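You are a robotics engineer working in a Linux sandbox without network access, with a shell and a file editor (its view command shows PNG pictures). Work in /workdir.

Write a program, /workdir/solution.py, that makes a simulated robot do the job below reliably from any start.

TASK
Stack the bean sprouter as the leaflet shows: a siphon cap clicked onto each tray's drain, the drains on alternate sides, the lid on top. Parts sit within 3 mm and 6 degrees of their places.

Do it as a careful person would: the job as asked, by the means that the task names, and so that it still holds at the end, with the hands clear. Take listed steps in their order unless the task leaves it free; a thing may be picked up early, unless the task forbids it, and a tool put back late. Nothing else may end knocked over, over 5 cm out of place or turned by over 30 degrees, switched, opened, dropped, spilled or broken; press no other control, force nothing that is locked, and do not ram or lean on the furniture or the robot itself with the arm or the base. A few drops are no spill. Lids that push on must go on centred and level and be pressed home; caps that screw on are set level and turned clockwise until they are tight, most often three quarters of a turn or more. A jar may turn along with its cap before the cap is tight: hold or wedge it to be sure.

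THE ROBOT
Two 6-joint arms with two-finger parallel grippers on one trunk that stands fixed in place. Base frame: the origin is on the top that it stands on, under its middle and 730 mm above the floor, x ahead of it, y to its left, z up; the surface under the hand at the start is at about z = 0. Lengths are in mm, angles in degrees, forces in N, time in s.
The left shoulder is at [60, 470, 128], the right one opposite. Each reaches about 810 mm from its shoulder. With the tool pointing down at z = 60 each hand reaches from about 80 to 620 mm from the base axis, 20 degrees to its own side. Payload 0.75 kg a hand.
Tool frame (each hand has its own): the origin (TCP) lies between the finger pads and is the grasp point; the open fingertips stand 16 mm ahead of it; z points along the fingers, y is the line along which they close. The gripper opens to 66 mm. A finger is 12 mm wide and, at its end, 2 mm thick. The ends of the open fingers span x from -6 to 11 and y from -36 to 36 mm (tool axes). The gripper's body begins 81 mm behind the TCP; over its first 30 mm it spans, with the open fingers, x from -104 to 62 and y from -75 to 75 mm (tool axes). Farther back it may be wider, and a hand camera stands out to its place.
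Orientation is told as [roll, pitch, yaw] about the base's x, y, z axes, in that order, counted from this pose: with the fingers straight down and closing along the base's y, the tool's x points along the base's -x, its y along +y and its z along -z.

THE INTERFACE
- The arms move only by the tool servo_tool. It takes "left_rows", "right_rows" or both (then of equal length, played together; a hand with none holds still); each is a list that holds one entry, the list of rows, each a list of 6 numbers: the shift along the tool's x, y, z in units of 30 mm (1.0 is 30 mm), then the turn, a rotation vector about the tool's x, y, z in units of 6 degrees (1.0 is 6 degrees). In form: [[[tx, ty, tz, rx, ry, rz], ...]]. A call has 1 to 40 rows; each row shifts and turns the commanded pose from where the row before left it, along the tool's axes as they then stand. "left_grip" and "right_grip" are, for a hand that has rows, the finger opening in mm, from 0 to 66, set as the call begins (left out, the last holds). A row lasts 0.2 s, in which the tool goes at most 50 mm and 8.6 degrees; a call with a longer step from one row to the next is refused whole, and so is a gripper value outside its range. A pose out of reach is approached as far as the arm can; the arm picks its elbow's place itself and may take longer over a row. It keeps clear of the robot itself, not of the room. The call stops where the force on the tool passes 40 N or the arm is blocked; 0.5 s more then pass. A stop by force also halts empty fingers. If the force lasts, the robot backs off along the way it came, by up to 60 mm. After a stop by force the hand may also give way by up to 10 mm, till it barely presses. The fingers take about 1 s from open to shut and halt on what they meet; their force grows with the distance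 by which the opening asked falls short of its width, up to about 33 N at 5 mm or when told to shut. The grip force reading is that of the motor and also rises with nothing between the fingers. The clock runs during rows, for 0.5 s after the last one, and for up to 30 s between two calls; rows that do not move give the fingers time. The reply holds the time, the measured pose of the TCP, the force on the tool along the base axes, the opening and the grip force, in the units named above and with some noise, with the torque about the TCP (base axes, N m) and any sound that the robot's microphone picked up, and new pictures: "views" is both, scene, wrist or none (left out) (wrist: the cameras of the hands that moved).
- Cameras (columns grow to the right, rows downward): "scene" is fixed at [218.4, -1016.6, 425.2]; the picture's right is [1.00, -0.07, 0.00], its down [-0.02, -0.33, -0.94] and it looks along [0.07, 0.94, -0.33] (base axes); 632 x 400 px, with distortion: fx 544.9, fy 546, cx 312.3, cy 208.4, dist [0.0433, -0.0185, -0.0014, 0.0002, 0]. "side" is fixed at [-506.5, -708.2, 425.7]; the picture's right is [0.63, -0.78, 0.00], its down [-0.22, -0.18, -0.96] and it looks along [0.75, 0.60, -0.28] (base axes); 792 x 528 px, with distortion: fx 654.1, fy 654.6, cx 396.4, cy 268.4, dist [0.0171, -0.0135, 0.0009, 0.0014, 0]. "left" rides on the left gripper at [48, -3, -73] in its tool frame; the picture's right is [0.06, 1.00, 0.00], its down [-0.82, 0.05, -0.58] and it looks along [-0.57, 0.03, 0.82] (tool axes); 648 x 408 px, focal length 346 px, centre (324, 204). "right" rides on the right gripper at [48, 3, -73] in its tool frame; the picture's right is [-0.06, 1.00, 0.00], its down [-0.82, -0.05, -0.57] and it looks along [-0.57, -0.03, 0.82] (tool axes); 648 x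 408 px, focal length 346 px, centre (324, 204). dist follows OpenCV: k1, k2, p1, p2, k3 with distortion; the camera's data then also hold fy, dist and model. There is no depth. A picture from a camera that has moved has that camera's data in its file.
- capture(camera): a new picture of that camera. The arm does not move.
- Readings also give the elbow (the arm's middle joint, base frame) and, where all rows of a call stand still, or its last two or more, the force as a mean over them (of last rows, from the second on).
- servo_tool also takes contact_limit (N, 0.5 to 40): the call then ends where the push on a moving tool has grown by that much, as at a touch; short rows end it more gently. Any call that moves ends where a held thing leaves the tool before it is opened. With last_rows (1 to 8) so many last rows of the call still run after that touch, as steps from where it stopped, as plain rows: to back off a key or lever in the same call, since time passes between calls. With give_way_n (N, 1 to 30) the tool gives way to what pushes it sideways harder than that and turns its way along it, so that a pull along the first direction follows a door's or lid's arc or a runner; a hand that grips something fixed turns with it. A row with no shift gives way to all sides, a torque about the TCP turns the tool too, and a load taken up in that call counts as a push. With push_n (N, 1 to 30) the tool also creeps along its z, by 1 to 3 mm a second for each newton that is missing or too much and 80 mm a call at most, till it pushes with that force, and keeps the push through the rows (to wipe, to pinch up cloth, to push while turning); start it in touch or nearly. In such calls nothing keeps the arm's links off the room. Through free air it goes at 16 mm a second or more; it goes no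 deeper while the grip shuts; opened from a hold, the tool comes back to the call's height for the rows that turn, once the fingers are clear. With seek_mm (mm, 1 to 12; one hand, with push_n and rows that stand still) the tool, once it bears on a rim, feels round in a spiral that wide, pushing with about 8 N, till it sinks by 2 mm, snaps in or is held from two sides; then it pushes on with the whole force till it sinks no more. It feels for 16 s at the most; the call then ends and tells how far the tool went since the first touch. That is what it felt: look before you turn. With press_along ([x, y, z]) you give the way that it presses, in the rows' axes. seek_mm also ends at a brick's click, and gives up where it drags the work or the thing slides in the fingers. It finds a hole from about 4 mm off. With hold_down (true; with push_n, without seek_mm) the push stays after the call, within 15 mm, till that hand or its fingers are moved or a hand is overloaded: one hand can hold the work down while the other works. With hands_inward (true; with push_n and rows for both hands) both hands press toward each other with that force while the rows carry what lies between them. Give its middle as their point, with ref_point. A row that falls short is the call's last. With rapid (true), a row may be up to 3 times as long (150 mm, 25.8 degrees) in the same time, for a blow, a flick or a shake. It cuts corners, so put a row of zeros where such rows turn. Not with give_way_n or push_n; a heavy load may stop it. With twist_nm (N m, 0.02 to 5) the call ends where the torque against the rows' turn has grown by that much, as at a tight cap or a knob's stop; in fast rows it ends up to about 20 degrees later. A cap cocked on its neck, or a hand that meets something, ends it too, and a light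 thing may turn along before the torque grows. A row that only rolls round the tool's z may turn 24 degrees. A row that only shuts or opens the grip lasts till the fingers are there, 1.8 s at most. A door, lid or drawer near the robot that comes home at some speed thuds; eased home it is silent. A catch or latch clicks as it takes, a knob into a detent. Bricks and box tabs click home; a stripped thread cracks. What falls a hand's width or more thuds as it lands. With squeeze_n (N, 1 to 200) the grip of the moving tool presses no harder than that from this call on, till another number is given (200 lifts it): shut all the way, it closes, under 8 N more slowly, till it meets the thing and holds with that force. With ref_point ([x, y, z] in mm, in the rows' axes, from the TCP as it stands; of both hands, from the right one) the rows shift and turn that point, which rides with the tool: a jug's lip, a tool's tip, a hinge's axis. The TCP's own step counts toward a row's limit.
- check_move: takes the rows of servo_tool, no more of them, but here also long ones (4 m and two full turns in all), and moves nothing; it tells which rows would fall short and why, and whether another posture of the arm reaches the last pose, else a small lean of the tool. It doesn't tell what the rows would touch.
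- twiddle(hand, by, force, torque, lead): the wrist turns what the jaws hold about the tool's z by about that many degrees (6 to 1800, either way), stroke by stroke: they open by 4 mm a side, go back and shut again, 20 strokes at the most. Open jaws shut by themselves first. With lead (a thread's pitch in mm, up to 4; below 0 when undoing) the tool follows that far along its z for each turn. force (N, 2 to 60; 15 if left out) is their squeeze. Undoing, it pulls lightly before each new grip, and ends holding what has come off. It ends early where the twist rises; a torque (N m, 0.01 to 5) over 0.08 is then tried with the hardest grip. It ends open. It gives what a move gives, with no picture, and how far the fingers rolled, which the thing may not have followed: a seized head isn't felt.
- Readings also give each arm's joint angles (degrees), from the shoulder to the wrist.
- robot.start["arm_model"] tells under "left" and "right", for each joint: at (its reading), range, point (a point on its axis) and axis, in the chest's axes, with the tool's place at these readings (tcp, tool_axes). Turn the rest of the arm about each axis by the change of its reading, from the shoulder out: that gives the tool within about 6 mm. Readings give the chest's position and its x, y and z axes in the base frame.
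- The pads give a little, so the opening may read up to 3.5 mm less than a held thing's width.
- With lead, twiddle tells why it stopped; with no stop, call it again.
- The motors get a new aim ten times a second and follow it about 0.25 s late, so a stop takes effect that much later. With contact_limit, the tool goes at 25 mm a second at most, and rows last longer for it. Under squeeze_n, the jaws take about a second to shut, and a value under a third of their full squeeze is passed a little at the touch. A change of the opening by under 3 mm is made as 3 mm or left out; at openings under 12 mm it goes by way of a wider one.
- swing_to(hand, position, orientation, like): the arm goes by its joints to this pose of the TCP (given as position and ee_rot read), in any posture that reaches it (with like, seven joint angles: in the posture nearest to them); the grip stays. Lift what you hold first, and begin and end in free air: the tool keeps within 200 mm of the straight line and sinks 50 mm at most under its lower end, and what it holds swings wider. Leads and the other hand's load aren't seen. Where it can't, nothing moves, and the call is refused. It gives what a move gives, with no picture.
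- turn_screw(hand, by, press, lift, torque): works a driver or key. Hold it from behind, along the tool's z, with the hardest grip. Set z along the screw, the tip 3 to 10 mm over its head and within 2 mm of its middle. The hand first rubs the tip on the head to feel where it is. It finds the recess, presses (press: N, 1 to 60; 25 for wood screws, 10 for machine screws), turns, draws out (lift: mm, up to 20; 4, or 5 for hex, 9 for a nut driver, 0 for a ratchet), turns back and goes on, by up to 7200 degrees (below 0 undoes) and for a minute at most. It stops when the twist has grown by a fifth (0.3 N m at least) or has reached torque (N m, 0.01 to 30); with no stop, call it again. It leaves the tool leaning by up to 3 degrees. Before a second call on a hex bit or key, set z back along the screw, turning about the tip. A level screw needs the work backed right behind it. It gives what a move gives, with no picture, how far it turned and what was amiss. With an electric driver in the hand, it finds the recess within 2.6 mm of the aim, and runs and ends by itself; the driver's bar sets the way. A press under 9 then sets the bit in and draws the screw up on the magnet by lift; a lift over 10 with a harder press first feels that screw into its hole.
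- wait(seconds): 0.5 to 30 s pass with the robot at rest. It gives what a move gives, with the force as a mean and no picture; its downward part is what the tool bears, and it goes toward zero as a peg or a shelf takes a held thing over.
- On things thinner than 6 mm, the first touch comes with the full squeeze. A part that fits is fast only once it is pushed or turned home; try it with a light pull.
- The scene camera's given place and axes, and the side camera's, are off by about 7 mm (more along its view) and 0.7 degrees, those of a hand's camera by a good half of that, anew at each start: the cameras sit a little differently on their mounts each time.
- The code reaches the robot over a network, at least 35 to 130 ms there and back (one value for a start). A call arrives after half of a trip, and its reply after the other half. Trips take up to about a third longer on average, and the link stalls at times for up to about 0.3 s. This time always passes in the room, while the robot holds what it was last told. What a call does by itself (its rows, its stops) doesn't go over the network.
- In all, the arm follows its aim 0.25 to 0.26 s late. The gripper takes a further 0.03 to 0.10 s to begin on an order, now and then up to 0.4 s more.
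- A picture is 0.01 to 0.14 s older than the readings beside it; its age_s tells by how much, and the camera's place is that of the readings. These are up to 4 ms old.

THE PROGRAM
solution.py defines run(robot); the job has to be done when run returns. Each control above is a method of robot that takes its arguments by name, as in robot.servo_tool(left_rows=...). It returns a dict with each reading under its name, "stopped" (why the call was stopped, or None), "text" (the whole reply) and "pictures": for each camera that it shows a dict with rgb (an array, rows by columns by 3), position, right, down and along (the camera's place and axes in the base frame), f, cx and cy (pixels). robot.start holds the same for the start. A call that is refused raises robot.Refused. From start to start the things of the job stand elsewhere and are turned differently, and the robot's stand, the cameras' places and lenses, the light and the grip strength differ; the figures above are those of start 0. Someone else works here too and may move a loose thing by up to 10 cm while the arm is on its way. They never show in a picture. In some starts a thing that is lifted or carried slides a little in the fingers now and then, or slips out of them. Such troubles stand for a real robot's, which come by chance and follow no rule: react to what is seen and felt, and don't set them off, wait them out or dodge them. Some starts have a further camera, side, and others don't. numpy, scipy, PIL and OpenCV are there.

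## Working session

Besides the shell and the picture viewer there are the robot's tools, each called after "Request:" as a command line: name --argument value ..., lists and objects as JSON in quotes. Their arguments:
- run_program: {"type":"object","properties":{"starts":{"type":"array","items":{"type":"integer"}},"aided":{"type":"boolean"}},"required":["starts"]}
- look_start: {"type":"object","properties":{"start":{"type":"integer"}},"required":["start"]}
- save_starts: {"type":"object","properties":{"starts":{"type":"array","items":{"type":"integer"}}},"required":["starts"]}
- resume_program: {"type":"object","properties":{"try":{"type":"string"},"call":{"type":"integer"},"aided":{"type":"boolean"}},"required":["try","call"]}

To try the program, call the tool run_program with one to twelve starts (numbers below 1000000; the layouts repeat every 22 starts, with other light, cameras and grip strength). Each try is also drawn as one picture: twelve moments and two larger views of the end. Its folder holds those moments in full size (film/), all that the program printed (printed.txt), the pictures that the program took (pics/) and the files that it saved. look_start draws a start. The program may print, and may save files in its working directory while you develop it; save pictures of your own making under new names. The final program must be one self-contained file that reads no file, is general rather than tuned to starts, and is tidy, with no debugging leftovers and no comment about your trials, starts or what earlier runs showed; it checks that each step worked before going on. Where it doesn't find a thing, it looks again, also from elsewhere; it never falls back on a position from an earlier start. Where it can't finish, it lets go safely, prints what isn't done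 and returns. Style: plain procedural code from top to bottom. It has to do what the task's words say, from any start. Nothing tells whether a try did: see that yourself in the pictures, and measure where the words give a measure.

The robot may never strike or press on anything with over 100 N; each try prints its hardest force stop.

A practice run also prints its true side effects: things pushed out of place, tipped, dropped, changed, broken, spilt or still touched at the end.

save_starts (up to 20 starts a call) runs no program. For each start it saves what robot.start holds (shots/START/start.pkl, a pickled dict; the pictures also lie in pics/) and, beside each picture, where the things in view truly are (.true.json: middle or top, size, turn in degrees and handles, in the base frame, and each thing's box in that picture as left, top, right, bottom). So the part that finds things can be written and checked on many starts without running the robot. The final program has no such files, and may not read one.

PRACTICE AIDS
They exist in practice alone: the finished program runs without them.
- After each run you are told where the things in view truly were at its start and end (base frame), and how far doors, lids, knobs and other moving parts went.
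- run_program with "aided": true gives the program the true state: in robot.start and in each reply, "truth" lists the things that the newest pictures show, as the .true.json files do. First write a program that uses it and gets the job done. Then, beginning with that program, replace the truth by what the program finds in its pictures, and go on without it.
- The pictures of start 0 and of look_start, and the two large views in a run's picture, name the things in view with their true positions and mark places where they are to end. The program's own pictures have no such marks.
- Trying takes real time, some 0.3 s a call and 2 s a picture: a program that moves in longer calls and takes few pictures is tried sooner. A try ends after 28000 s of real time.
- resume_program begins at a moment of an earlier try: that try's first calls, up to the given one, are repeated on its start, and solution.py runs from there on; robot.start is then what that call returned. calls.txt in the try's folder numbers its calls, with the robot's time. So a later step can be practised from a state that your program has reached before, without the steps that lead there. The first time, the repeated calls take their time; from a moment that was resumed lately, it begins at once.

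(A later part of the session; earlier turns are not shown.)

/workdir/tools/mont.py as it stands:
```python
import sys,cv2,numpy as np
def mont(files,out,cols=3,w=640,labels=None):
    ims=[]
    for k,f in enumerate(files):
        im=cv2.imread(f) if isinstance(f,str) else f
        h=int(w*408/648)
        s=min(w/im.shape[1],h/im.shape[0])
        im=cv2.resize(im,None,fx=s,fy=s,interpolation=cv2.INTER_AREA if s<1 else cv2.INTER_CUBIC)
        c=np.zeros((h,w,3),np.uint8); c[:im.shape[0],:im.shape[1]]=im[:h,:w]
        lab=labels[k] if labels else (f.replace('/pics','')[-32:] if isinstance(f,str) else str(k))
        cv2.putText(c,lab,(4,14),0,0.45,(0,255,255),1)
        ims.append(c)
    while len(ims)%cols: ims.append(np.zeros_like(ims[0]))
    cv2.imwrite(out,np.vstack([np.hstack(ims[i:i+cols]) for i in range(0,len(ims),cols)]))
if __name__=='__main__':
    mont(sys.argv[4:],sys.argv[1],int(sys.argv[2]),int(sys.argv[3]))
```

```bash
cd /workdir && cat tools/calls.py tools/show.py tools/plain.py tmp/t.py tmp/t2.py tools/ev_glare.py tools/show_glare.py
```

```text
import sys,glob,pickle; sys.path.insert(0,'/workdir/tools')
from data import *
S=load(['p1_arm']); L=pickle.load(open(glob.glob('/workdir/runs/%s/log.pkl'%sys.argv[1])[0],'rb')); np.set_printoptions(precision=0)
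names=sys.argv[4:]
for k in range(int(sys.argv[2]),min(int(sys.argv[3]),len(L))):
    e=L[k]; r=e['r']; t=' '.join('%s%s y%d t%d'%(n,np.array(x['centre']),x['yaw'],x['tilt']) for n in names for x in r.get('truth',[]) if n in x['name'])
    if e['name']=='capture': print(k,'cap',e['args']['camera'],e['tag'],t); continue
    h='left' if 'left_rows' in e['args'] else 'right'; q=np.delete(r[h+'_joint angles'],2)
    print(k,h[0],len(e['args'][h+'_rows'][0]),np.array(r[h+'_position']),q,'cmd',S.solve(h,e['cmd'][h]),'g%.1f'%r[h+'_grip_width'],np.array(r[h+'_contact_force']),t,(r['stopped'] or '')[:60])
import sys,glob,pickle; sys.path.insert(0,'/workdir/tools')
from data import *
# show.py cols width run:k run:k ...
out=[]; cols,w=int(sys.argv[1]),int(sys.argv[2]); C={}
for a in sys.argv[3:]:
    run,ks=a.split(':')
    if run not in C: C[run]=pickle.load(open(glob.glob('/workdir/runs/%s/log.pkl'%run)[0],'rb'))
    for k in ks.split(','):
        im=list(C[run][int(k)]['r']['pictures'].values())[0]['rgb'][...,::-1].copy(); im=cv2.resize(im,(w,w*408//648),interpolation=cv2.INTER_AREA if w<648 else cv2.INTER_CUBIC); cv2.putText(im,run+':'+k,(5,16),0,.5,(255,255,255),2); cv2.putText(im,run+':'+k,(5,16),0,.5,(0,0,0),1); out.append(im)
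while len(out)%cols: out.append(out[0]*0)
cv2.imwrite('/workdir/tmp/a.png',np.vstack([np.hstack(out[i:i+cols]) for i in range(0,len(out),cols)]))
"""Views of a try without a log: the survey's calibration is done anew on its pictures."""
import sys,json,os; sys.path.insert(0,'/workdir/tools')
from data import *
def pic(S,f,width=66):
    j=json.load(open(f)); h='left' if 'left' in f[-10:] else 'right'; j['rgb']=cv2.imread(f[:-4]+'png')[...,::-1].copy()
    S.reading[h+'_grip_width']=width; return S.view_of(h,{'pictures':{h:j}})
def plain(S,run):
    d='/workdir/runs/'+run; F=[f for f in sorted(glob.glob(d+'/pics/*.json')) if '/000_' not in f]; c='/workdir/tmp/sv/'+run+'.pkl'
    if not os.path.exists(c):
        V=[pic(S,f) for f in F[:21]]; S.make_sense_of(V); S.note_caps(V); pickle.dump((S.where,S.arm),open(c,'wb'))
    w,a=pickle.load(open(c,'rb')); S.where.update(w); S.arm.update(a)
    return {int(os.path.basename(f)[:3]):f for f in F}
def overlay(S,v,f,name,g,box=(170,0,480,260),z=2):
    im=v['rgb'][...,::-1].copy(); m=S.mask_of(v,name); a=cv2.resize(im,None,fx=z,fy=z,interpolation=cv2.INTER_CUBIC)
    _,pl,_=S.silhouette(v,f['seen'] if f else S.inverse(S.camera_of(v))@g,S.outline(name,g[2,3]),6)
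    for p in pl: cv2.circle(a,tuple((p*z).astype(int)),1,(0,0,0),-1)
    for p,ms in zip(f['edges'],f['miss']) if f else (): cv2.circle(a,tuple((p*z).astype(int)),2,(255,0,0) if abs(ms)<1 else (255,0,255),-1)
    b=cv2.resize((im*(.25+.75*m[...,None])).astype(np.uint8),None,fx=z,fy=z,interpolation=cv2.INTER_NEAREST)
    x0,y0,x1,y1=np.multiply(box,z); return np.hstack([a[y0:y1,x0:x1],b[y0:y1,x0:x1]])
import sys,glob,json,numpy as np
sys.path.insert(0,'/workdir/tools')
from data import *
S=fresh(); np.set_printoptions(precision=0)
d=sys.argv[1]; C=[l.split() for l in open(d+'/calls.txt') if 'capture' in l]
F=[f for f in sorted(glob.glob(d+'/pics/*.json')) if '/000_' not in f]
for c,f in list(zip(C,F))[int(sys.argv[2]):]:
    j=json.load(open(f)); h='left' if 'left' in f[-10:] else 'right'
    T=S.from_axes(j['right'],j['down'],j['along'],j['position'])@S.inverse(S.MOUNT[h])
    print(c[0],c[1],f.split('/')[-1][:5],T[:3,3],S.solve(h,T))
import sys; sys.path.insert(0,'/workdir/tools')
from plain import *
S=fresh(); F=plain(S,'048_start212'); out=[]
print(S.where['dish'][:3,3],S.heading(S.where['dish'][:3,0]))
base=S.facing(S.where['dish'],S.turn(2,-99))
for i,n in enumerate(S.TRAYS): S.where[n]=S.shift(0,0,39+40*i)@base@S.turn(2,180*i); S.stack.append(n)
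S.strays=lambda *a,f=S.strays:(print('strays',f(*a)),False)[1]
for k in (380,412,445,480):
    v=pic(S,F[k]); g=S.where['orange']; f=S.fit_outline(v,'orange',g,(8,8,3,.15,.15,5)); print(k,f and (f['match'],S.to_steps(S.inverse(g)@f['pose'])))
    out.append(overlay(S,v,f,'orange',g,(200,40,440,260),3))
    for n in ('yellow','green'):
        f=S.fit_outline(v,n,S.where[n],(8,8,3,.15,.15,5)); print('  ',n,f and (f['match'],S.to_steps(S.inverse(S.where[n])@f['pose'])))
cv2.imwrite('tmp/a.png',np.vstack(out[:2]))
v=pic(S,F[412]); print(v['rgb'][70:135:4,325]); print(S.arm['left']['gain'])
import sys; sys.path.insert(0,'/workdir/tools')
from plain import *
D=pickle.load(open('/workdir/tmp/glare.pkl','rb')); S=fresh()
def boost(v,gain):
    lut=np.clip(np.arange(256)*gain**(1/2.2),0,255).round().astype(np.uint8); return dict(v,rgb=lut[v['rgb']],masks={})
def one(i,gain):
    run,k,kind,name,e=D[i]; v=boost(load_(S,e),gain)
    if kind=='ref': name=S.BELOW[name]; a=(S.where[name],(8,8,3,.15,.15,5))
    elif kind=='tray':
        if S.arm[v['hand']]['load']: v['masks']['open']=S.hide(v,S.mask_of(v,'open'),S.load_points(v['hand']))
        a=(S.where[name],(8,8,2,.5,.5,3),(40,20,10,6))
    else:
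        h=[h for h in S.HANDS if S.arm[h]['load']==name]; a=(S.tool(h[0])@S.arm[h[0]]['held'] if h else S.where[name],(6,6,6,3,3,3),(40,24,12,6))
    return v,S.fit_outline(v,name,*a),name,a[0]
if __name__=='__main__':
    R={}
    for gain in map(float,sys.argv[2:]):
        for i in range(len(D)):
            _,f,_,_=one(i,gain); R[gain,i]=f and (f['match'],f['pose'])
    pickle.dump(R,open('/workdir/tmp/glare_%s.pkl'%sys.argv[1],'wb')); B=pickle.load(open('/workdir/tmp/glare_old.pkl','rb')); C=S.ring(75,55,5,20,2)
    for gain in map(float,sys.argv[2:]):
        for kind in ('ref','part','tray'):
            I=[i for i in range(len(D)) if D[i][2]==kind and B[1,i] and B[1,i][0]>.55]
            ok=[i for i in I if R[gain,i] and R[gain,i][0]>.4]; P=C if kind!='tray' else S.DRAIN[None]
            E=np.array([np.linalg.norm(S.carry(R[gain,i][1],P)-S.carry(B[1,i][1],P),axis=1).max() for i in ok])
            print(gain,kind,len(I),'fail',len(I)-len(ok),'err 50/90/98/max',np.percentile(E,[50,90,98,100]).round(1),[i for i,x in zip(ok,E) if x>4][:8],[i for i in I if i not in ok][:8])
import sys; sys.path.insert(0,'/workdir/tools')
from ev_glare import *
B=pickle.load(open('/workdir/tmp/glare_old.pkl','rb')); out=[]
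for a in sys.argv[1:]:
    gain,i=a.split(':'); i=int(i); v,f,name,g=one(i,float(gain)); o=overlay(S,v,f,name,g,(100,0,550,290),1)
    cv2.putText(o,a,(3,14),0,.5,(0,0,255),2); out.append(o)
    print(a,D[i][:4],f and '%.2f'%f['match'],f and S.to_steps(S.inverse(B[1,i][1])@f['pose']))
out+=[out[0]*0]*(len(out)%2)
cv2.imwrite('/workdir/tmp/a.png',np.vstack([np.hstack(out[i:i+2]) for i in range(0,len(out),2)]))
```

```bash
cd /workdir && export OMP_NUM_THREADS=1; python3 tmp/t.py runs/048_start206 20; head -5 runs/048_start206/calls.txt; wc -l runs/048_start206/calls.txt
```

```text
45 90.4 059_r [ 327. -386.  264.] [  24.  -17.  101.   -9.   93. -107.]
49 132.9 065_l [145. 170. 244.] [-79.  -9.  98.   7.  91.  89.]
53 150.7 070_l [161. 134.  89.] [ -68.    1.  117.  -11.   57. -113.]
61 160.2 079_r [ 188. -131.  209.] [ 74.  -9. 105. -10.  69.  33.]
63 164.5 082_r [ 188. -131.  209.] [ 74.  -9. 105. -10.  69.  33.]
67 167.6 086_r [ 188. -131.  208.] [ 74.  -9. 105. -10.  69.  33.]
70 169.7 089_r [ 188. -131.  208.] [ 74.  -9. 105. -10.  69.  33.]
73 173.0 092_r [ 188. -131.  208.] [ 74.  -9. 105. -10.  69.  33.]
76 178.2 096_r [ 188. -130.  208.] [ 74.  -9. 105. -10.  69.  33.]
81 197.8 103_r [ 338. -323.   93.] [ 41. -15. 139. -35.  37.  67.]
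85 212.0 108_r [ 425. -319.   61.] [  15.   42.   69.   17.  111. -158.]
94 233.2 119_r [ 436. -321.   53.] [ 16.  47.  63.  13. 115.  17.]
103 250.9 129_r [ 426. -321.   61.] [ 21.  15. 103.   1.  63.  22.]
111 260.4 137_r [ 424. -322.   49.] [ 22.  16. 104.   1.  62.  22.]
113 266.1 140_r [297. -62. 143.] [ 59.  24.  72.   1.  85. -29.]
122 278.5 149_r [298. -64. 144.] [ 59.  24.  72.   1.  85. -29.]
134 295.4 162_r [295. -63. 136.] [ 60.  24.  73.   1.  84. -30.]
146 324.2 176_l [256. 432. 240.] [-12. -27. 114.   1.  98.   6.]
149 334.2 180_l [286. 361.  91.] [-26. -14. 132.   1.  61.  -9.]
153 345.7 184_l [259. 431. 268.] [-12. -31. 111.   1.  97.   5.]
155 353.8 187_l [363. 338. 250.] [ -27.    6.   81.    7.  111. -158.]
158 368.9 190_l [384. 467. 249.] [  4.   4.  83.  -8. 109. 155.]
161 385.3 194_l [262. 440. 225.] [-16. -35. 122.   7.  85. -44.]
164 395.7 197_l [336. 430.  88.] [ -8.  -8. 127.   0.  61.   9.]
171 404.2 205_r [ 411. -128.  253.] [ 37.  34.  37.  19. 112. -90.]
173 410.6 207_r [ 411. -128.  253.] [ 37.  34.  37.  19. 112. -90.]
177 413.7 211_r [ 411. -127.  253.] [ 37.  34.  37.  19. 112. -90.]
187 422.6 222_r [ 411. -127.  252.] [ 37.  34.  37.  19. 112. -90.]
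189 424.4 224_r [ 411. -127.  252.] [ 37.  34.  37.  19. 112. -90.]
192 439.9 227_r [ 411. -127.  251.] [ 37.  34.  37.  19. 112. -90.]
195 445.2 231_r [ 411. -127.  251.] [ 37.  34.  37.  20. 112. -90.]
200 468.6 237_r [ 178. -125.   93.] [ 64.  -7. 131.  28.  30. -47.]
203 478.5 240_r [178. -54.  56.] [ 80.  22.  95. -15.  66.  94.]
212 492.0 249_r [161. -61.  48.] [ 80.  28.  86.  -9.  80. 145.]
221 509.2 259_r [160. -60.  53.] [ 94.  14. 120. -64.  46. 112.]
230 535.3 269_r [131. -66.  46.] [ 90.   6. 134. -90.  22. -66.]
239 561.7 279_r [131. -52.  64.] [79. 25. 87.  3. 78. 20.]
247 571.1 287_r [132. -57.  50.] [78. 26. 89.  4. 77. 18.]
250 581.1 290_r [299.  22. 183.] [ 61.  36.  45.   9.  91. 138.]
263 612.0 304_l [296.  23. 175.] [-63.  31.  55.   1.  94. -45.]
275 641.9 317_r [ 252. -264.  222.] [ 43. -19. 112.   6.  81. -32.]
278 655.0 320_r [ 272. -224.   94.] [  49.   -0.  117.    0.   64. -131.]
286 664.5 329_l [388. 138. 258.] [-34.  20.  62. -27.  96.  85.]
288 672.2 331_l [388. 138. 258.] [-34.  20.  62. -27.  96.  85.]
292 675.3 335_l [388. 138. 258.] [-34.  20.  62. -27.  96.  85.]
294 676.4 337_l [388. 138. 258.] [-34.  20.  62. -27.  96.  85.]
296 678.4 339_l [388. 138. 257.] [-34.  20.  62. -27.  96.  85.]
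299 693.7 342_l [389. 137. 257.] [-34.  20.  61. -27.  97.  85.]
302 698.7 345_l [389. 137. 257.] [-34.  20.  61. -27.  96.  85.]
307 721.9 351_r [  84. -272.   95.] [115. -21. 145. -35.  69. 118.]
310 727.8 354_r [ 145. -247.   56.] [ 80. -14. 142. -18.  50.  84.]
320 750.9 365_r [  73. -267.   99.] [117. -22. 144. -34.  69. 119.]
323 758.5 368_r [ 146. -243.   57.] [ 59.  -4. 132.  15.  64.  43.]
335 779.4 380_r [ 124. -239.   48.] [ 87. -10. 140. -19.  52. -79.]
345 804.2 391_r [ 127. -237.   58.] [108.   0. 140. -47.  68. 139.]
355 824.8 402_r [ 128. -228.   53.] [ 79.  22. 109.  -6.  96.  -8.]
364 846.2 411_r [ 124. -231.   61.] [  74.  -10.  136.    1.   56. -105.]
373 856.6 420_r [ 125. -238.   51.] [  74.   -9.  137.    1.   54. -105.]
376 873.2 424_r [296. -70. 225.] [ 59.  23.  58.   1. 100. 150.]
388 890.9 436_r [296. -70. 219.] [ 59.  23.  60.   1.  98. 165.]
400 916.9 448_r [ 236. -461.  242.] [  2. -30. 116.   1. 101.   3.]
403 929.5 452_r [ 275. -461.   77.] [  1. -18. 140.   2.  60. 128.]
411 939.4 460_l [293. 145. 321.] [-51.   5.  66.  -7. 100.  40.]
413 946.7 462_l [293. 144. 321.] [-51.   5.  66.  -7. 100.  40.]
417 950.0 466_l [293. 144. 321.] [-51.   5.  66.  -7. 100.  40.]
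423 955.2 472_l [293. 144. 320.] [-51.   5.  66.  -7. 100.  40.]
425 957.1 474_l [293. 144. 320.] [-51.   5.  66.  -7. 100.  40.]
428 973.5 478_l [293. 144. 320.] [-51.   5.  66.  -7. 100.  40.]
429 973.8 479_l [293. 144. 320.] [-51.   5.  66.  -7. 100.  40.]
431 975.6 481_l [293. 144. 320.] [-51.   5.  66.  -7. 100.  40.]
453 998.1 503_l [293. 143. 319.] [-51.   5.  66.  -7. 100.  40.]
455 1000.5 505_l [293. 143. 319.] [-51.   5.  66.  -7. 100.  40.]
480 1025.2 531_l [293. 143. 319.] [-51.   5.  66.  -7. 100.  40.]
482 1027.6 533_l [293. 143. 319.] [-51.   5.  66.  -7. 100.  40.]
505 1050.7 556_l [293. 143. 319.] [-51.   5.  66.  -7. 100.  40.]
508 1056.5 559_l [293. 143. 319.] [-51.   5.  66.  -7. 100.  40.]
1 5.4 s servo_tool
2 8.0 s servo_tool
3 10.7 s servo_tool
4 10.8 s capture
5 14.8 s servo_tool
511 runs/048_start206/calls.txt
```

View /workdir/runs/048_start206/film.png

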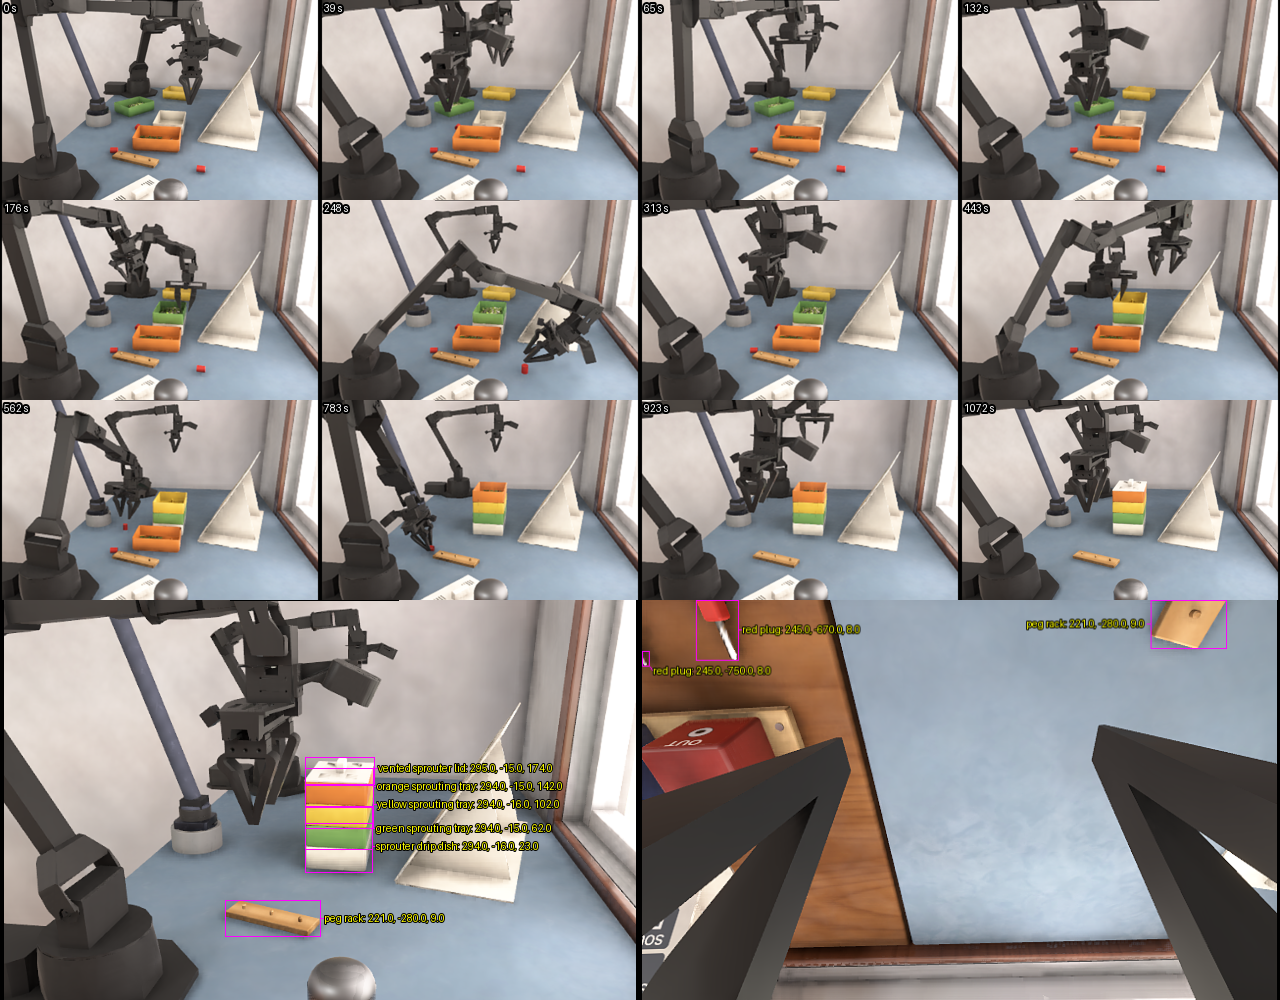

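```bash
cd /workdir && export OMP_NUM_THREADS=1; P=runs/048_start206/pics; python3 tools/mont.py tmp/a.png 2 648 $P/351_right.png $P/354_right.png $P/365_right.png $P/368_right.png; sed -n 305,336p runs/048_start206/calls.txt
```

```text
305 713.9 s servo_tool
306 721.8 s servo_tool
307 721.9 s capture
308 725.2 s servo_tool
309 727.7 s servo_tool
310 727.8 s capture
311 728.8 s servo_tool
312 729.8 s servo_tool
313 731.6 s servo_tool
314 732.5 s servo_tool
315 733.5 s servo_tool
316 734.6 s servo_tool
317 740.0 s servo_tool
318 743.0 s servo_tool
319 750.8 s servo_tool
320 750.9 s capture
321 754.3 s servo_tool
322 758.4 s servo_tool
323 758.5 s capture
324 759.5 s servo_tool
325 760.5 s servo_tool
326 761.5 s servo_tool
327 763.1 s servo_tool
328 764.1 s servo_tool
329 765.1 s servo_tool
330 766.0 s servo_tool
331 767.9 s servo_tool
332 769.6 s servo_tool
333 778.5 s servo_tool
334 779.3 s servo_tool
335 779.4 s capture
336 781.4 s servo_tool
```

View /workdir/tmp/a.png

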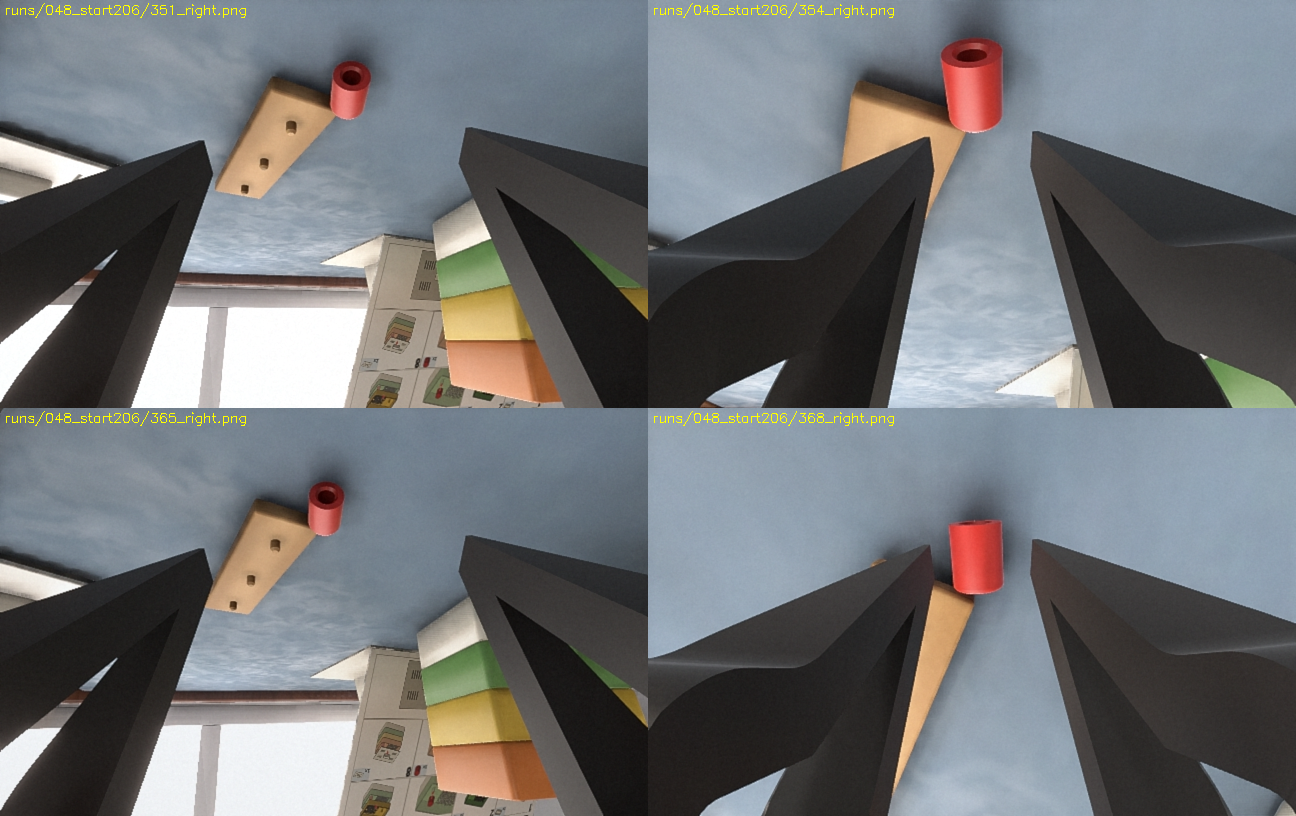

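```bash
cd /workdir && cat src/p2_plan.py; sed -n 95,283p src/p1_arm.py
```

```text
# ---------------------------------------------------------------- the things and the room

TRAYS = ('green', 'yellow', 'orange')
CAPS = ('cap0', 'cap1', 'cap2')
BELOW = {'green': 'dish', 'yellow': 'green', 'orange': 'yellow', 'lid': 'orange'}
TOP = {'dish': 45., 'green': 46., 'yellow': 46., 'orange': 46., 'lid': 10.}
FOOT = 6.
FLOOR = 8.
DRAIN = np.array([45., 0., 25.])
CAP_RADIUS, CAP_LENGTH = 9., 23.

where = {}
stack = ['dish']
capped = []
lost = []
setbacks = []
poor_viewpoints = []
chance = np.random.default_rng(0)


def whim(size):
    """A random amount that grows with each setback, so that a step that went wrong is tried in another way."""
    return size * min(len(setbacks), 3) * chance.normal()


def box_points(low, high, spacing):
    """Points on the surface of a box."""
    ticks = [np.linspace(a, b, int((b - a) / spacing) + 2) for a, b in zip(low, high)]
    grid = np.stack(np.meshgrid(*ticks), -1).reshape(-1, 3)
    return grid[((grid == low) | (grid == high)).any(1)]


def solids(name):
    """A thing's boxes in its own frame, as (low corner, high corner, rounding)."""
    if name.startswith('cap'):
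        return [((0, 0, -4), (0, 0, 4), 10)]
    if name == 'lid':
        return [((-75, -55, 0), (75, 55, 10), 0), ((-25, -8, 10), (25, 8, 30), 0)]
    if name == 'rack':
        return [((-70, -20, 0), (70, 20, 10), 0), ((-48, -3, 10), (48, 3, 17), 0)]
    if name == 'tower':
        return [((-75, -55, 0), (75, 55, 165), 6)]
    if name == 'leaflet':
        return [((-210, -96.5 + .73 * z, z), (210, 96.5, z + 15), 0) for z in range(0, 265, 15)]
    top = TOP[name]
    return [((-75, -55, 0), (75, 55, FLOOR), 0), ((-75, -55, 0), (-72, 55, top), 0), ((72, -55, 0), (75, 55, top), 0),
            ((-75, -55, 0), (75, -52, top), 0), ((-75, 52, 0), (75, 55, top), 0)]


HAND_BODY = [((-30, -62, -111), (25, 62, -81), 0), ((-32, -30, -200), (27, 30, -111), 0),
             ((-104, -24, -145), (-30, 24, -96), 0), ((36, -14, -100), (62, 14, -72), 0)]
BODY_POINTS = np.vstack([box_points(low, high, 24) for low, high, _ in HAND_BODY])


def hand_points(width):
    """Points on the fingers and on the gripper's body, in the tool frame."""
    z = np.r_[np.arange(16, -40, -5.), -50, -60, -70, -81]
    back, front = np.maximum(-1.4 + .365 * (z - 16), -28), np.minimum(8.3 - .205 * (z - 16), 22)
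    fingers = [np.column_stack([x, side * (width / 2 + y), z]) for side in (-1, 1) for x in (back, front)
               for y in (0 * z, 2.1 - .425 * (z - 16))]
    return np.vstack(fingers + [BODY_POINTS])


def rod(start, end, radius):
    """A round rod, as a box without width."""
    along = unit(end - start)
    across = unit(np.cross(along, [.6, .8, .01]))
    pose = from_axes(along, across, np.cross(along, across), start)
    return pose, (0, 0, 0), (np.linalg.norm(end - start), 0, 0), radius


def as_boxes(boxes):
    """Axes, middles, half sizes and roundings of boxes that are given as (pose, low, high, rounding)."""
    poses, low, high, rounding = (np.array(column, float) for column in zip(*boxes))
    middle = np.einsum('bij,bj->bi', poses[:, :3, :3], (low + high) / 2) + poses[:, :3, 3]
    return poses[:, :3, :3], middle, (high - low) / 2, rounding


def arm_boxes(hand, at=None):
    """An arm with its load and a margin; its tool may be thought elsewhere."""
    pose, points, _ = chain(hand, joints(hand) if at is None else solve(hand, at))
    boxes = [(pose, low, high, 25) for low, high, _ in HAND_BODY] + [(pose, (-10, -40, -81), (10, 40, 16), 25)]
    if arm[hand]['load']:
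        boxes += [(pose @ arm[hand]['held'], *solid) for solid in solids(arm[hand]['load'])]
    return boxes + [rod(points[0], points[2], 70), rod(points[2], points[4], 55)]


def obstacles(hand, without=(), placed=None, other_at=None):
    """All but the table that this hand has to keep clear of. Things and the other tool may be thought elsewhere."""
    here = np.eye(4)
    boxes = [(here, (0, 0, 0), (0, 0, 20), 48), (here, (-30, 0, 0), (0, 0, 700), 25),
             (here, (-900, 580, 0), (900, 900, 900), 0)]
    for y in (-470, 470):
        boxes += [(shift(60, y, 0) @ turn(2, a), (-108, -62, 0), (108, 62, 88), 7) for a in (0, 60, 120)]
        boxes.append((here, (60, y, 0), (60, y, 165), 68))
    boxes += arm_boxes(OTHER[hand], other_at)
    if 'leaflet' not in where:
        boxes += [(here, (390 + .73 * z, -330, z), (700, 330, z + 15), 0) for z in range(0, 265, 15)]
    for name, pose in {**where, **(placed or {})}.items():
        if name not in without and name not in (arm['left']['load'], arm['right']['load']):
            boxes += [(pose, *solid) for solid in solids(name)]
    return as_boxes(boxes)


def distances(points, boxes):
    """Distance from each point to the nearest box."""
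    axes, middle, half, rounding = boxes
    beyond = np.abs((points[None] - middle[:, None]) @ axes) - half[:, None]
    outside = np.sqrt((np.maximum(beyond, 0) ** 2).sum(2))
    return (outside + np.minimum(beyond.max(2), 0) - rounding[:, None]).min(0)


def load_points(hand):
    """Points on what the hand holds, in the tool frame."""
    name = arm[hand]['load']
    if name is None:
        return np.zeros((0, 3))
    points = [box_points(np.subtract(low, r), np.add(high, r), 22) for low, high, r in solids(name)]
    return carry(arm[hand]['held'], np.vstack(points))


def clearance(hand, path, boxes, shape, table=True, spare=0):
    """Least room that the arm and the points of its tool have along joint positions."""
    least, barred = 99., [q for q in arm[hand]['barred'] if np.abs(q - joints(hand)).max() > 9]
    for q in path:
        if in_range(q) < spare or any(np.abs(q - other).max() < 6 for other in barred):
            return -50
        pose, points, _ = chain(hand, q)
        outline = carry(pose, shape)
        crank = points[0] + (turn(2, q[0]) @ turn(1, q[1]))[:3, 2] * 300
        links = np.vstack([crank, np.linspace(points[2], points[4], 7)])
        room = distances(np.vstack([links, outline]), boxes)
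        room[:8] -= [42] + [35] * 7
        folded = distances(outline, (np.eye(3)[None], np.array([(points[0] + points[2]) / 2]),
                                     np.array([[0, 0, 60.]]), np.array([65.])))
        least = min(least, room.min(), folded.min(), outline[:, 2].min() if table else 99)
        if least < -20:
            break
    return least


def between(hand, start, end):
    """Joint positions from one to the other; a tray is kept level on the way."""
    path = list(np.linspace(start, end, int(np.abs(end - start).max() / 4) + 2)[1:])
    if arm[hand]['load'] in TRAYS:
        held = arm[hand]['held']
        trays = [forward(hand, q) @ held for q in path[:-1]]
        path[:-1] = [solve(hand, level(tray, tray[2, 3]) @ inverse(held)) for tray in trays]
    return path


def find_way(hand, goal, needs=(16, 6, 0)):
    """Joint positions that lead up, across and down to the goal; None if there are none.

    The way across is as low as it can be with the first of the needed rooms that there is. A detour does not dip.
    """
    boxes, shape = obstacles(hand), np.vstack([hand_points(max(arm[hand]['grip'], opening(hand))), load_points(hand)])

    def room(path):
        return clearance(hand, path, boxes, shape, spare=min(0, in_range(joints(hand)) - 1))

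    def rise(pose):
        """The way straight up, as far as it is within reach and gets no tighter."""
        path = [solve(hand, pose)]
        least = min(16, room(path) - 2) if room(path) > 2 else -40
        for z in np.arange(15, 330 - pose[2, 3], 15):
            q = solve(hand, shift(0, 0, z) @ pose)
            if room([q]) < least:
                break
            path.append(q)
        return path

    def height(q):
        return forward(hand, q)[2, 3]

    def upto(path, z):
        return path[:1] + [q for q in path[1:] if height(q) < z]

    if room([solve(hand, goal)]) < 0:
        return None
    out, back = rise(tool(hand)), rise(goal)
    tries = [(z, np.zeros(6)) for z in range(0, 360, 30)]
    tries += zip(chance.uniform(100, 300, 300), chance.normal([0, -10, 0, 0, 0, 0], [25, 18, 18, 15, 15, 30], (300, 6)))
    for need in needs:
        for z, detour in tries:
            up, down = upto(out, z), upto(back, z)[::-1]
            via = (up[-1] + down[0]) / 2 + detour
            if detour.any() and height(via) < min(height(up[-1]), height(down[0])) - 30:
                continue
            over = up[-1:] + between(hand, up[-1], via) + between(hand, via, down[0])
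            if np.abs(np.diff(over, axis=0)).max() < 25 and room(over) >= need:
                return up[1:] + over[1:] + down[1:]
    return None


def view_pose(hand, target, bearing, slant, distance, aim=20):
    """Tool pose from which the camera has the target just above the fingers; slant is counted from straight down."""
    sight = turn(2, bearing) @ turn(1, -slant)
    camera = np.asarray(target, float) + distance * sight[:3, 2]
    return shift(*camera) @ sight @ turn(1, aim) @ DOWN @ shift(*-MOUNT[hand][:3, 3])
# ---------------------------------------------------------------- the arms

DOWN = turn(1, 180)
PAD = shift(3, 0, 10)
FLANGE = shift(199.7, 0, 0) @ turn(1, -90) @ DOWN
JOINT_LOW = np.array([-150, -60, 24, -150, 14, -171])
JOINT_HIGH = np.array([150, 66, 165, 150, 122, 171])
FRICTION = np.array([.17, .55, .35, .17, .25, .15])
STIFFNESS = np.array([1., 4, 4, .3, .7, .3])
MOUNT = {hand: from_axes([-.0599 * s, .9982, 0], [-.8166, -.0489 * s, -.5752], [-.5741, -.0344 * s, .818],
                         [47.7, 2.9 * s, -73]) for hand, s in SIDE.items()}

reading, sounds = {}, []
arm = {hand: {'zero': np.zeros(6), 'sag': np.zeros(6), 'mount': MOUNT[hand], 'grip': 66, 'load': None, 'barred': []}
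       for hand in HANDS}


def chain(hand, q):
    """Tool pose, and a point on and the axis of each joint."""
    waist = shift(60, -470 * SIDE[hand], 128) @ turn(2, q[0])
    elbow = waist @ turn(1, q[1]) @ shift(59.55, 0, 300) @ turn(1, q[2] - 90)
    wrist = elbow @ shift(300, 0, 0) @ turn(0, q[3]) @ turn(1, q[4])
    points = np.array([f[:3, 3] for f in (waist, waist, elbow, elbow, wrist, wrist)])
    axes = np.array([UP, waist[:3, 1], waist[:3, 1], elbow[:3, 0], wrist[:3, 1], wrist[:3, 0]])
    return wrist @ turn(0, q[5]) @ FLANGE, points, axes


def forward(hand, q):
    return chain(hand, q)[0]


def solve(hand, pose):
    """Joint angles for a tool pose; the arm is stretched if the pose is too far."""
    d = pose[:3, 3] - 199.7 * pose[:3, 2] - [60, -470 * SIDE[hand], 128]
    upper, crank, span = np.hypot(59.55, 300), np.arctan2(59.55, 300), np.linalg.norm(d)
    at_shoulder = np.arccos(np.clip((upper ** 2 + span ** 2 - 300 ** 2) / (2 * upper * span), -1, 1))
    at_elbow = np.arccos(np.clip((upper ** 2 + 300 ** 2 - span ** 2) / (600 * upper), -1, 1))
    q = np.degrees([np.arctan2(d[1], d[0]), np.arctan2(np.hypot(d[0], d[1]), d[2]) - at_shoulder - crank,
                    np.pi - at_elbow + crank])
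    m = (turn(2, q[0]) @ turn(1, q[1] + q[2] - 90))[:3, :3].T @ pose[:3, :3] @ FLANGE[:3, :3].T
    return np.r_[q, np.degrees([np.arctan2(m[1, 0], -m[2, 0]), np.arccos(np.clip(m[0, 0], -1, 1)),
                                np.arctan2(m[0, 1], m[0, 2])])]


def in_range(q):
    """Degrees left to the nearest joint limit."""
    return min((q - JOINT_LOW).min(), (JOINT_HIGH - q).min())


def gravity(hand, q):
    """Torque of the arm's weight on each joint, in N m."""
    pose, points, axes = chain(hand, q)
    shoulder, elbow, wrist = points[::2]
    places = np.array([shoulder + .68 * (elbow - shoulder), elbow + .35 * (wrist - elbow),
                       elbow + .84 * (wrist - elbow), wrist + 47 * pose[:3, 2],
                       wrist + 118 * pose[:3, 2] - 12 * pose[:3, 0]])
    borne = np.triu(np.tile([.79, .32, .41, .11, .6], (6, 1)), -1)
    lever = borne @ places - borne.sum(1)[:, None] * points
    return 9.81e-3 * (lever[:, 0] * axes[:, 1] - lever[:, 1] * axes[:, 0])


def bend(hand, q):
    """True joint angles less those that the motors read."""
    return arm[hand]['zero'] + arm[hand]['sag'] * gravity(hand, q)


def to_motors(hand, q):
    return q - bend(hand, q - bend(hand, q))


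def motors(hand):
    pose = shift(*reading[hand + '_position'])
    pose[:3, :3] = Rotation.from_euler('xyz', reading[hand + '_ee_rot'], degrees=True).as_matrix()
    return solve(hand, pose @ DOWN)


def joints(hand):
    q = motors(hand)
    return q + bend(hand, q)


def tool(hand):
    return forward(hand, joints(hand))


def opening(hand):
    return reading[hand + '_grip_width']


def lead(hand, q, sense):
    """How far the command has to be ahead of joints that move in the given sense."""
    load = gravity(hand, q)[1]
    ahead = FRICTION * sense + arm[hand]['bias']
    ahead[1] += .08 * abs(load) * sense[1] + .8 - .18 * load
    return ahead


def begin_arms():
    """Takes the readings at the start, and from them the poses that the arms are commanded to."""
    reading.update(robot.start)
    for hand in HANDS:
        arm[hand].update(bias=np.zeros(6), sense=np.zeros(6))
        q = motors(hand)
        arm[hand]['command'] = forward(hand, q + lead(hand, q, np.zeros(6)))


def send(hand, poses, grip=None):
    """Commands a run of tool poses. Returns why the arm was stopped, or None."""
    state, rows, options = arm[hand], [], {}
    for pose in poses:
        step = to_steps(inverse(state['command']) @ pose)
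        count = int(max(np.linalg.norm(step[:3]) / 45, np.linalg.norm(step[3:]) / 8)) + 1
        for left in range(count, 0, -1):
            step = to_steps(inverse(state['command']) @ pose) / left
            rows.append([float(v) for v in step / [30, 30, 30, 6, 6, 6]])
            state['command'] = state['command'] @ from_steps(step)
    if grip is not None:
        state['grip'] = options[hand + '_grip'] = float(min(grip, 66))
    for first in range(0, len(rows), 40):
        options[hand + '_rows'] = [rows[first:first + 40]]
        reading.update(robot.servo_tool(**options))
        sounds.append(str(reading.pop('heard', '')))
        if reading['stopped']:
            state.update(command=forward(hand, motors(hand)), bias=np.zeros(6))
            return reading['stopped']
        if 'out of reach' in reading['text']:
            state['bias'] = np.zeros(6)
            state['command'] = forward(hand, motors(hand) + lead(hand, motors(hand), state['sense']))
            return 'a pose was out of reach'
    return None


def follow(hand, path, speed=30., grip=None):
    """Moves through true joint positions, easing in and out; speed is in mm a row."""
    state = arm[hand]
    path = np.array([motors(hand)] + [to_motors(hand, q) for q in path])
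    places = np.array([forward(hand, q)[:3, 3] for q in path])
    length = np.maximum(np.linalg.norm(np.diff(places, axis=0), axis=1), 4.5 * np.abs(np.diff(path, axis=0)).max(1))
    length = np.r_[0, np.cumsum(length + 1e-6)]
    share = np.linspace(0, 1, int(1.4 * length[-1] / speed) + 2)[1:]
    poses, last = [], path[0]
    for at in length[-1] * (share - .12 * np.sin(2 * np.pi * share)):
        q = np.array([np.interp(at, length, column) for column in path.T])
        moves = np.abs(q - last) > .15
        state['sense'] = np.where(moves, np.sign(q - last), state['sense'])
        last = np.where(moves, q, last)
        poses.append(forward(hand, q + lead(hand, q, state['sense'])))
    return send(hand, poses + poses[-1:], grip)


def line(hand, start, end, step=12.):
    """Joint positions along a straight line between two tool poses."""
    rotation = to_steps(inverse(start) @ end)[3:]
    way = end[:3, 3] - start[:3, 3]
    count = int(max(np.linalg.norm(way) / step, np.linalg.norm(rotation) / 6)) + 1
    return [solve(hand, shift(*(way * share)) @ start @ from_steps(np.r_[0, 0, 0, rotation * share]))
            for share in np.linspace(0, 1, count + 1)[1:]]


def learn_lead(hand):
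    """Takes note of how far the arm trails its command. The tool has to be in free air."""
    state, q = arm[hand], motors(hand)
    state['bias'] += solve(hand, state['command']) - q - lead(hand, q, state['sense'])


def settle(hand, pose, within, rounds, height=1.):
    """Works the friction's lag off, in free air, until pads and load are at the pose; height weighs an error in z."""
    state, goal = arm[hand], to_motors(hand, solve(hand, pose))
    points = np.vstack([PAD[:3, 3], load_points(hand)])
    for _ in range(rounds):
        if np.linalg.norm((carry(tool(hand), points) - carry(pose, points)) * [1, 1, height], axis=1).max() < within:
            break
        error = goal - motors(hand)
        if np.abs(error).max() > 20:
            return 'it does not follow'
        active = np.abs(error) > [.08, .1, .1, .2, .2, .3]
        sense = np.where(active, np.sign(error), state['sense'])
        slack = lead(hand, goal, sense) - lead(hand, goal, state['sense'])
        command = solve(hand, state['command']) + error * [.7, 1, .9, .6, .6, .7] + slack * [.3, .85, .6, .2, .3, .2]
        state['sense'] = sense
        stopped = send(hand, [forward(hand, command)] * 2)
        if stopped:
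            return stopped
    learn_lead(hand)
    return None


def set_grip(hand, width):
    return send(hand, [arm[hand]['command']] * 5, width)
```

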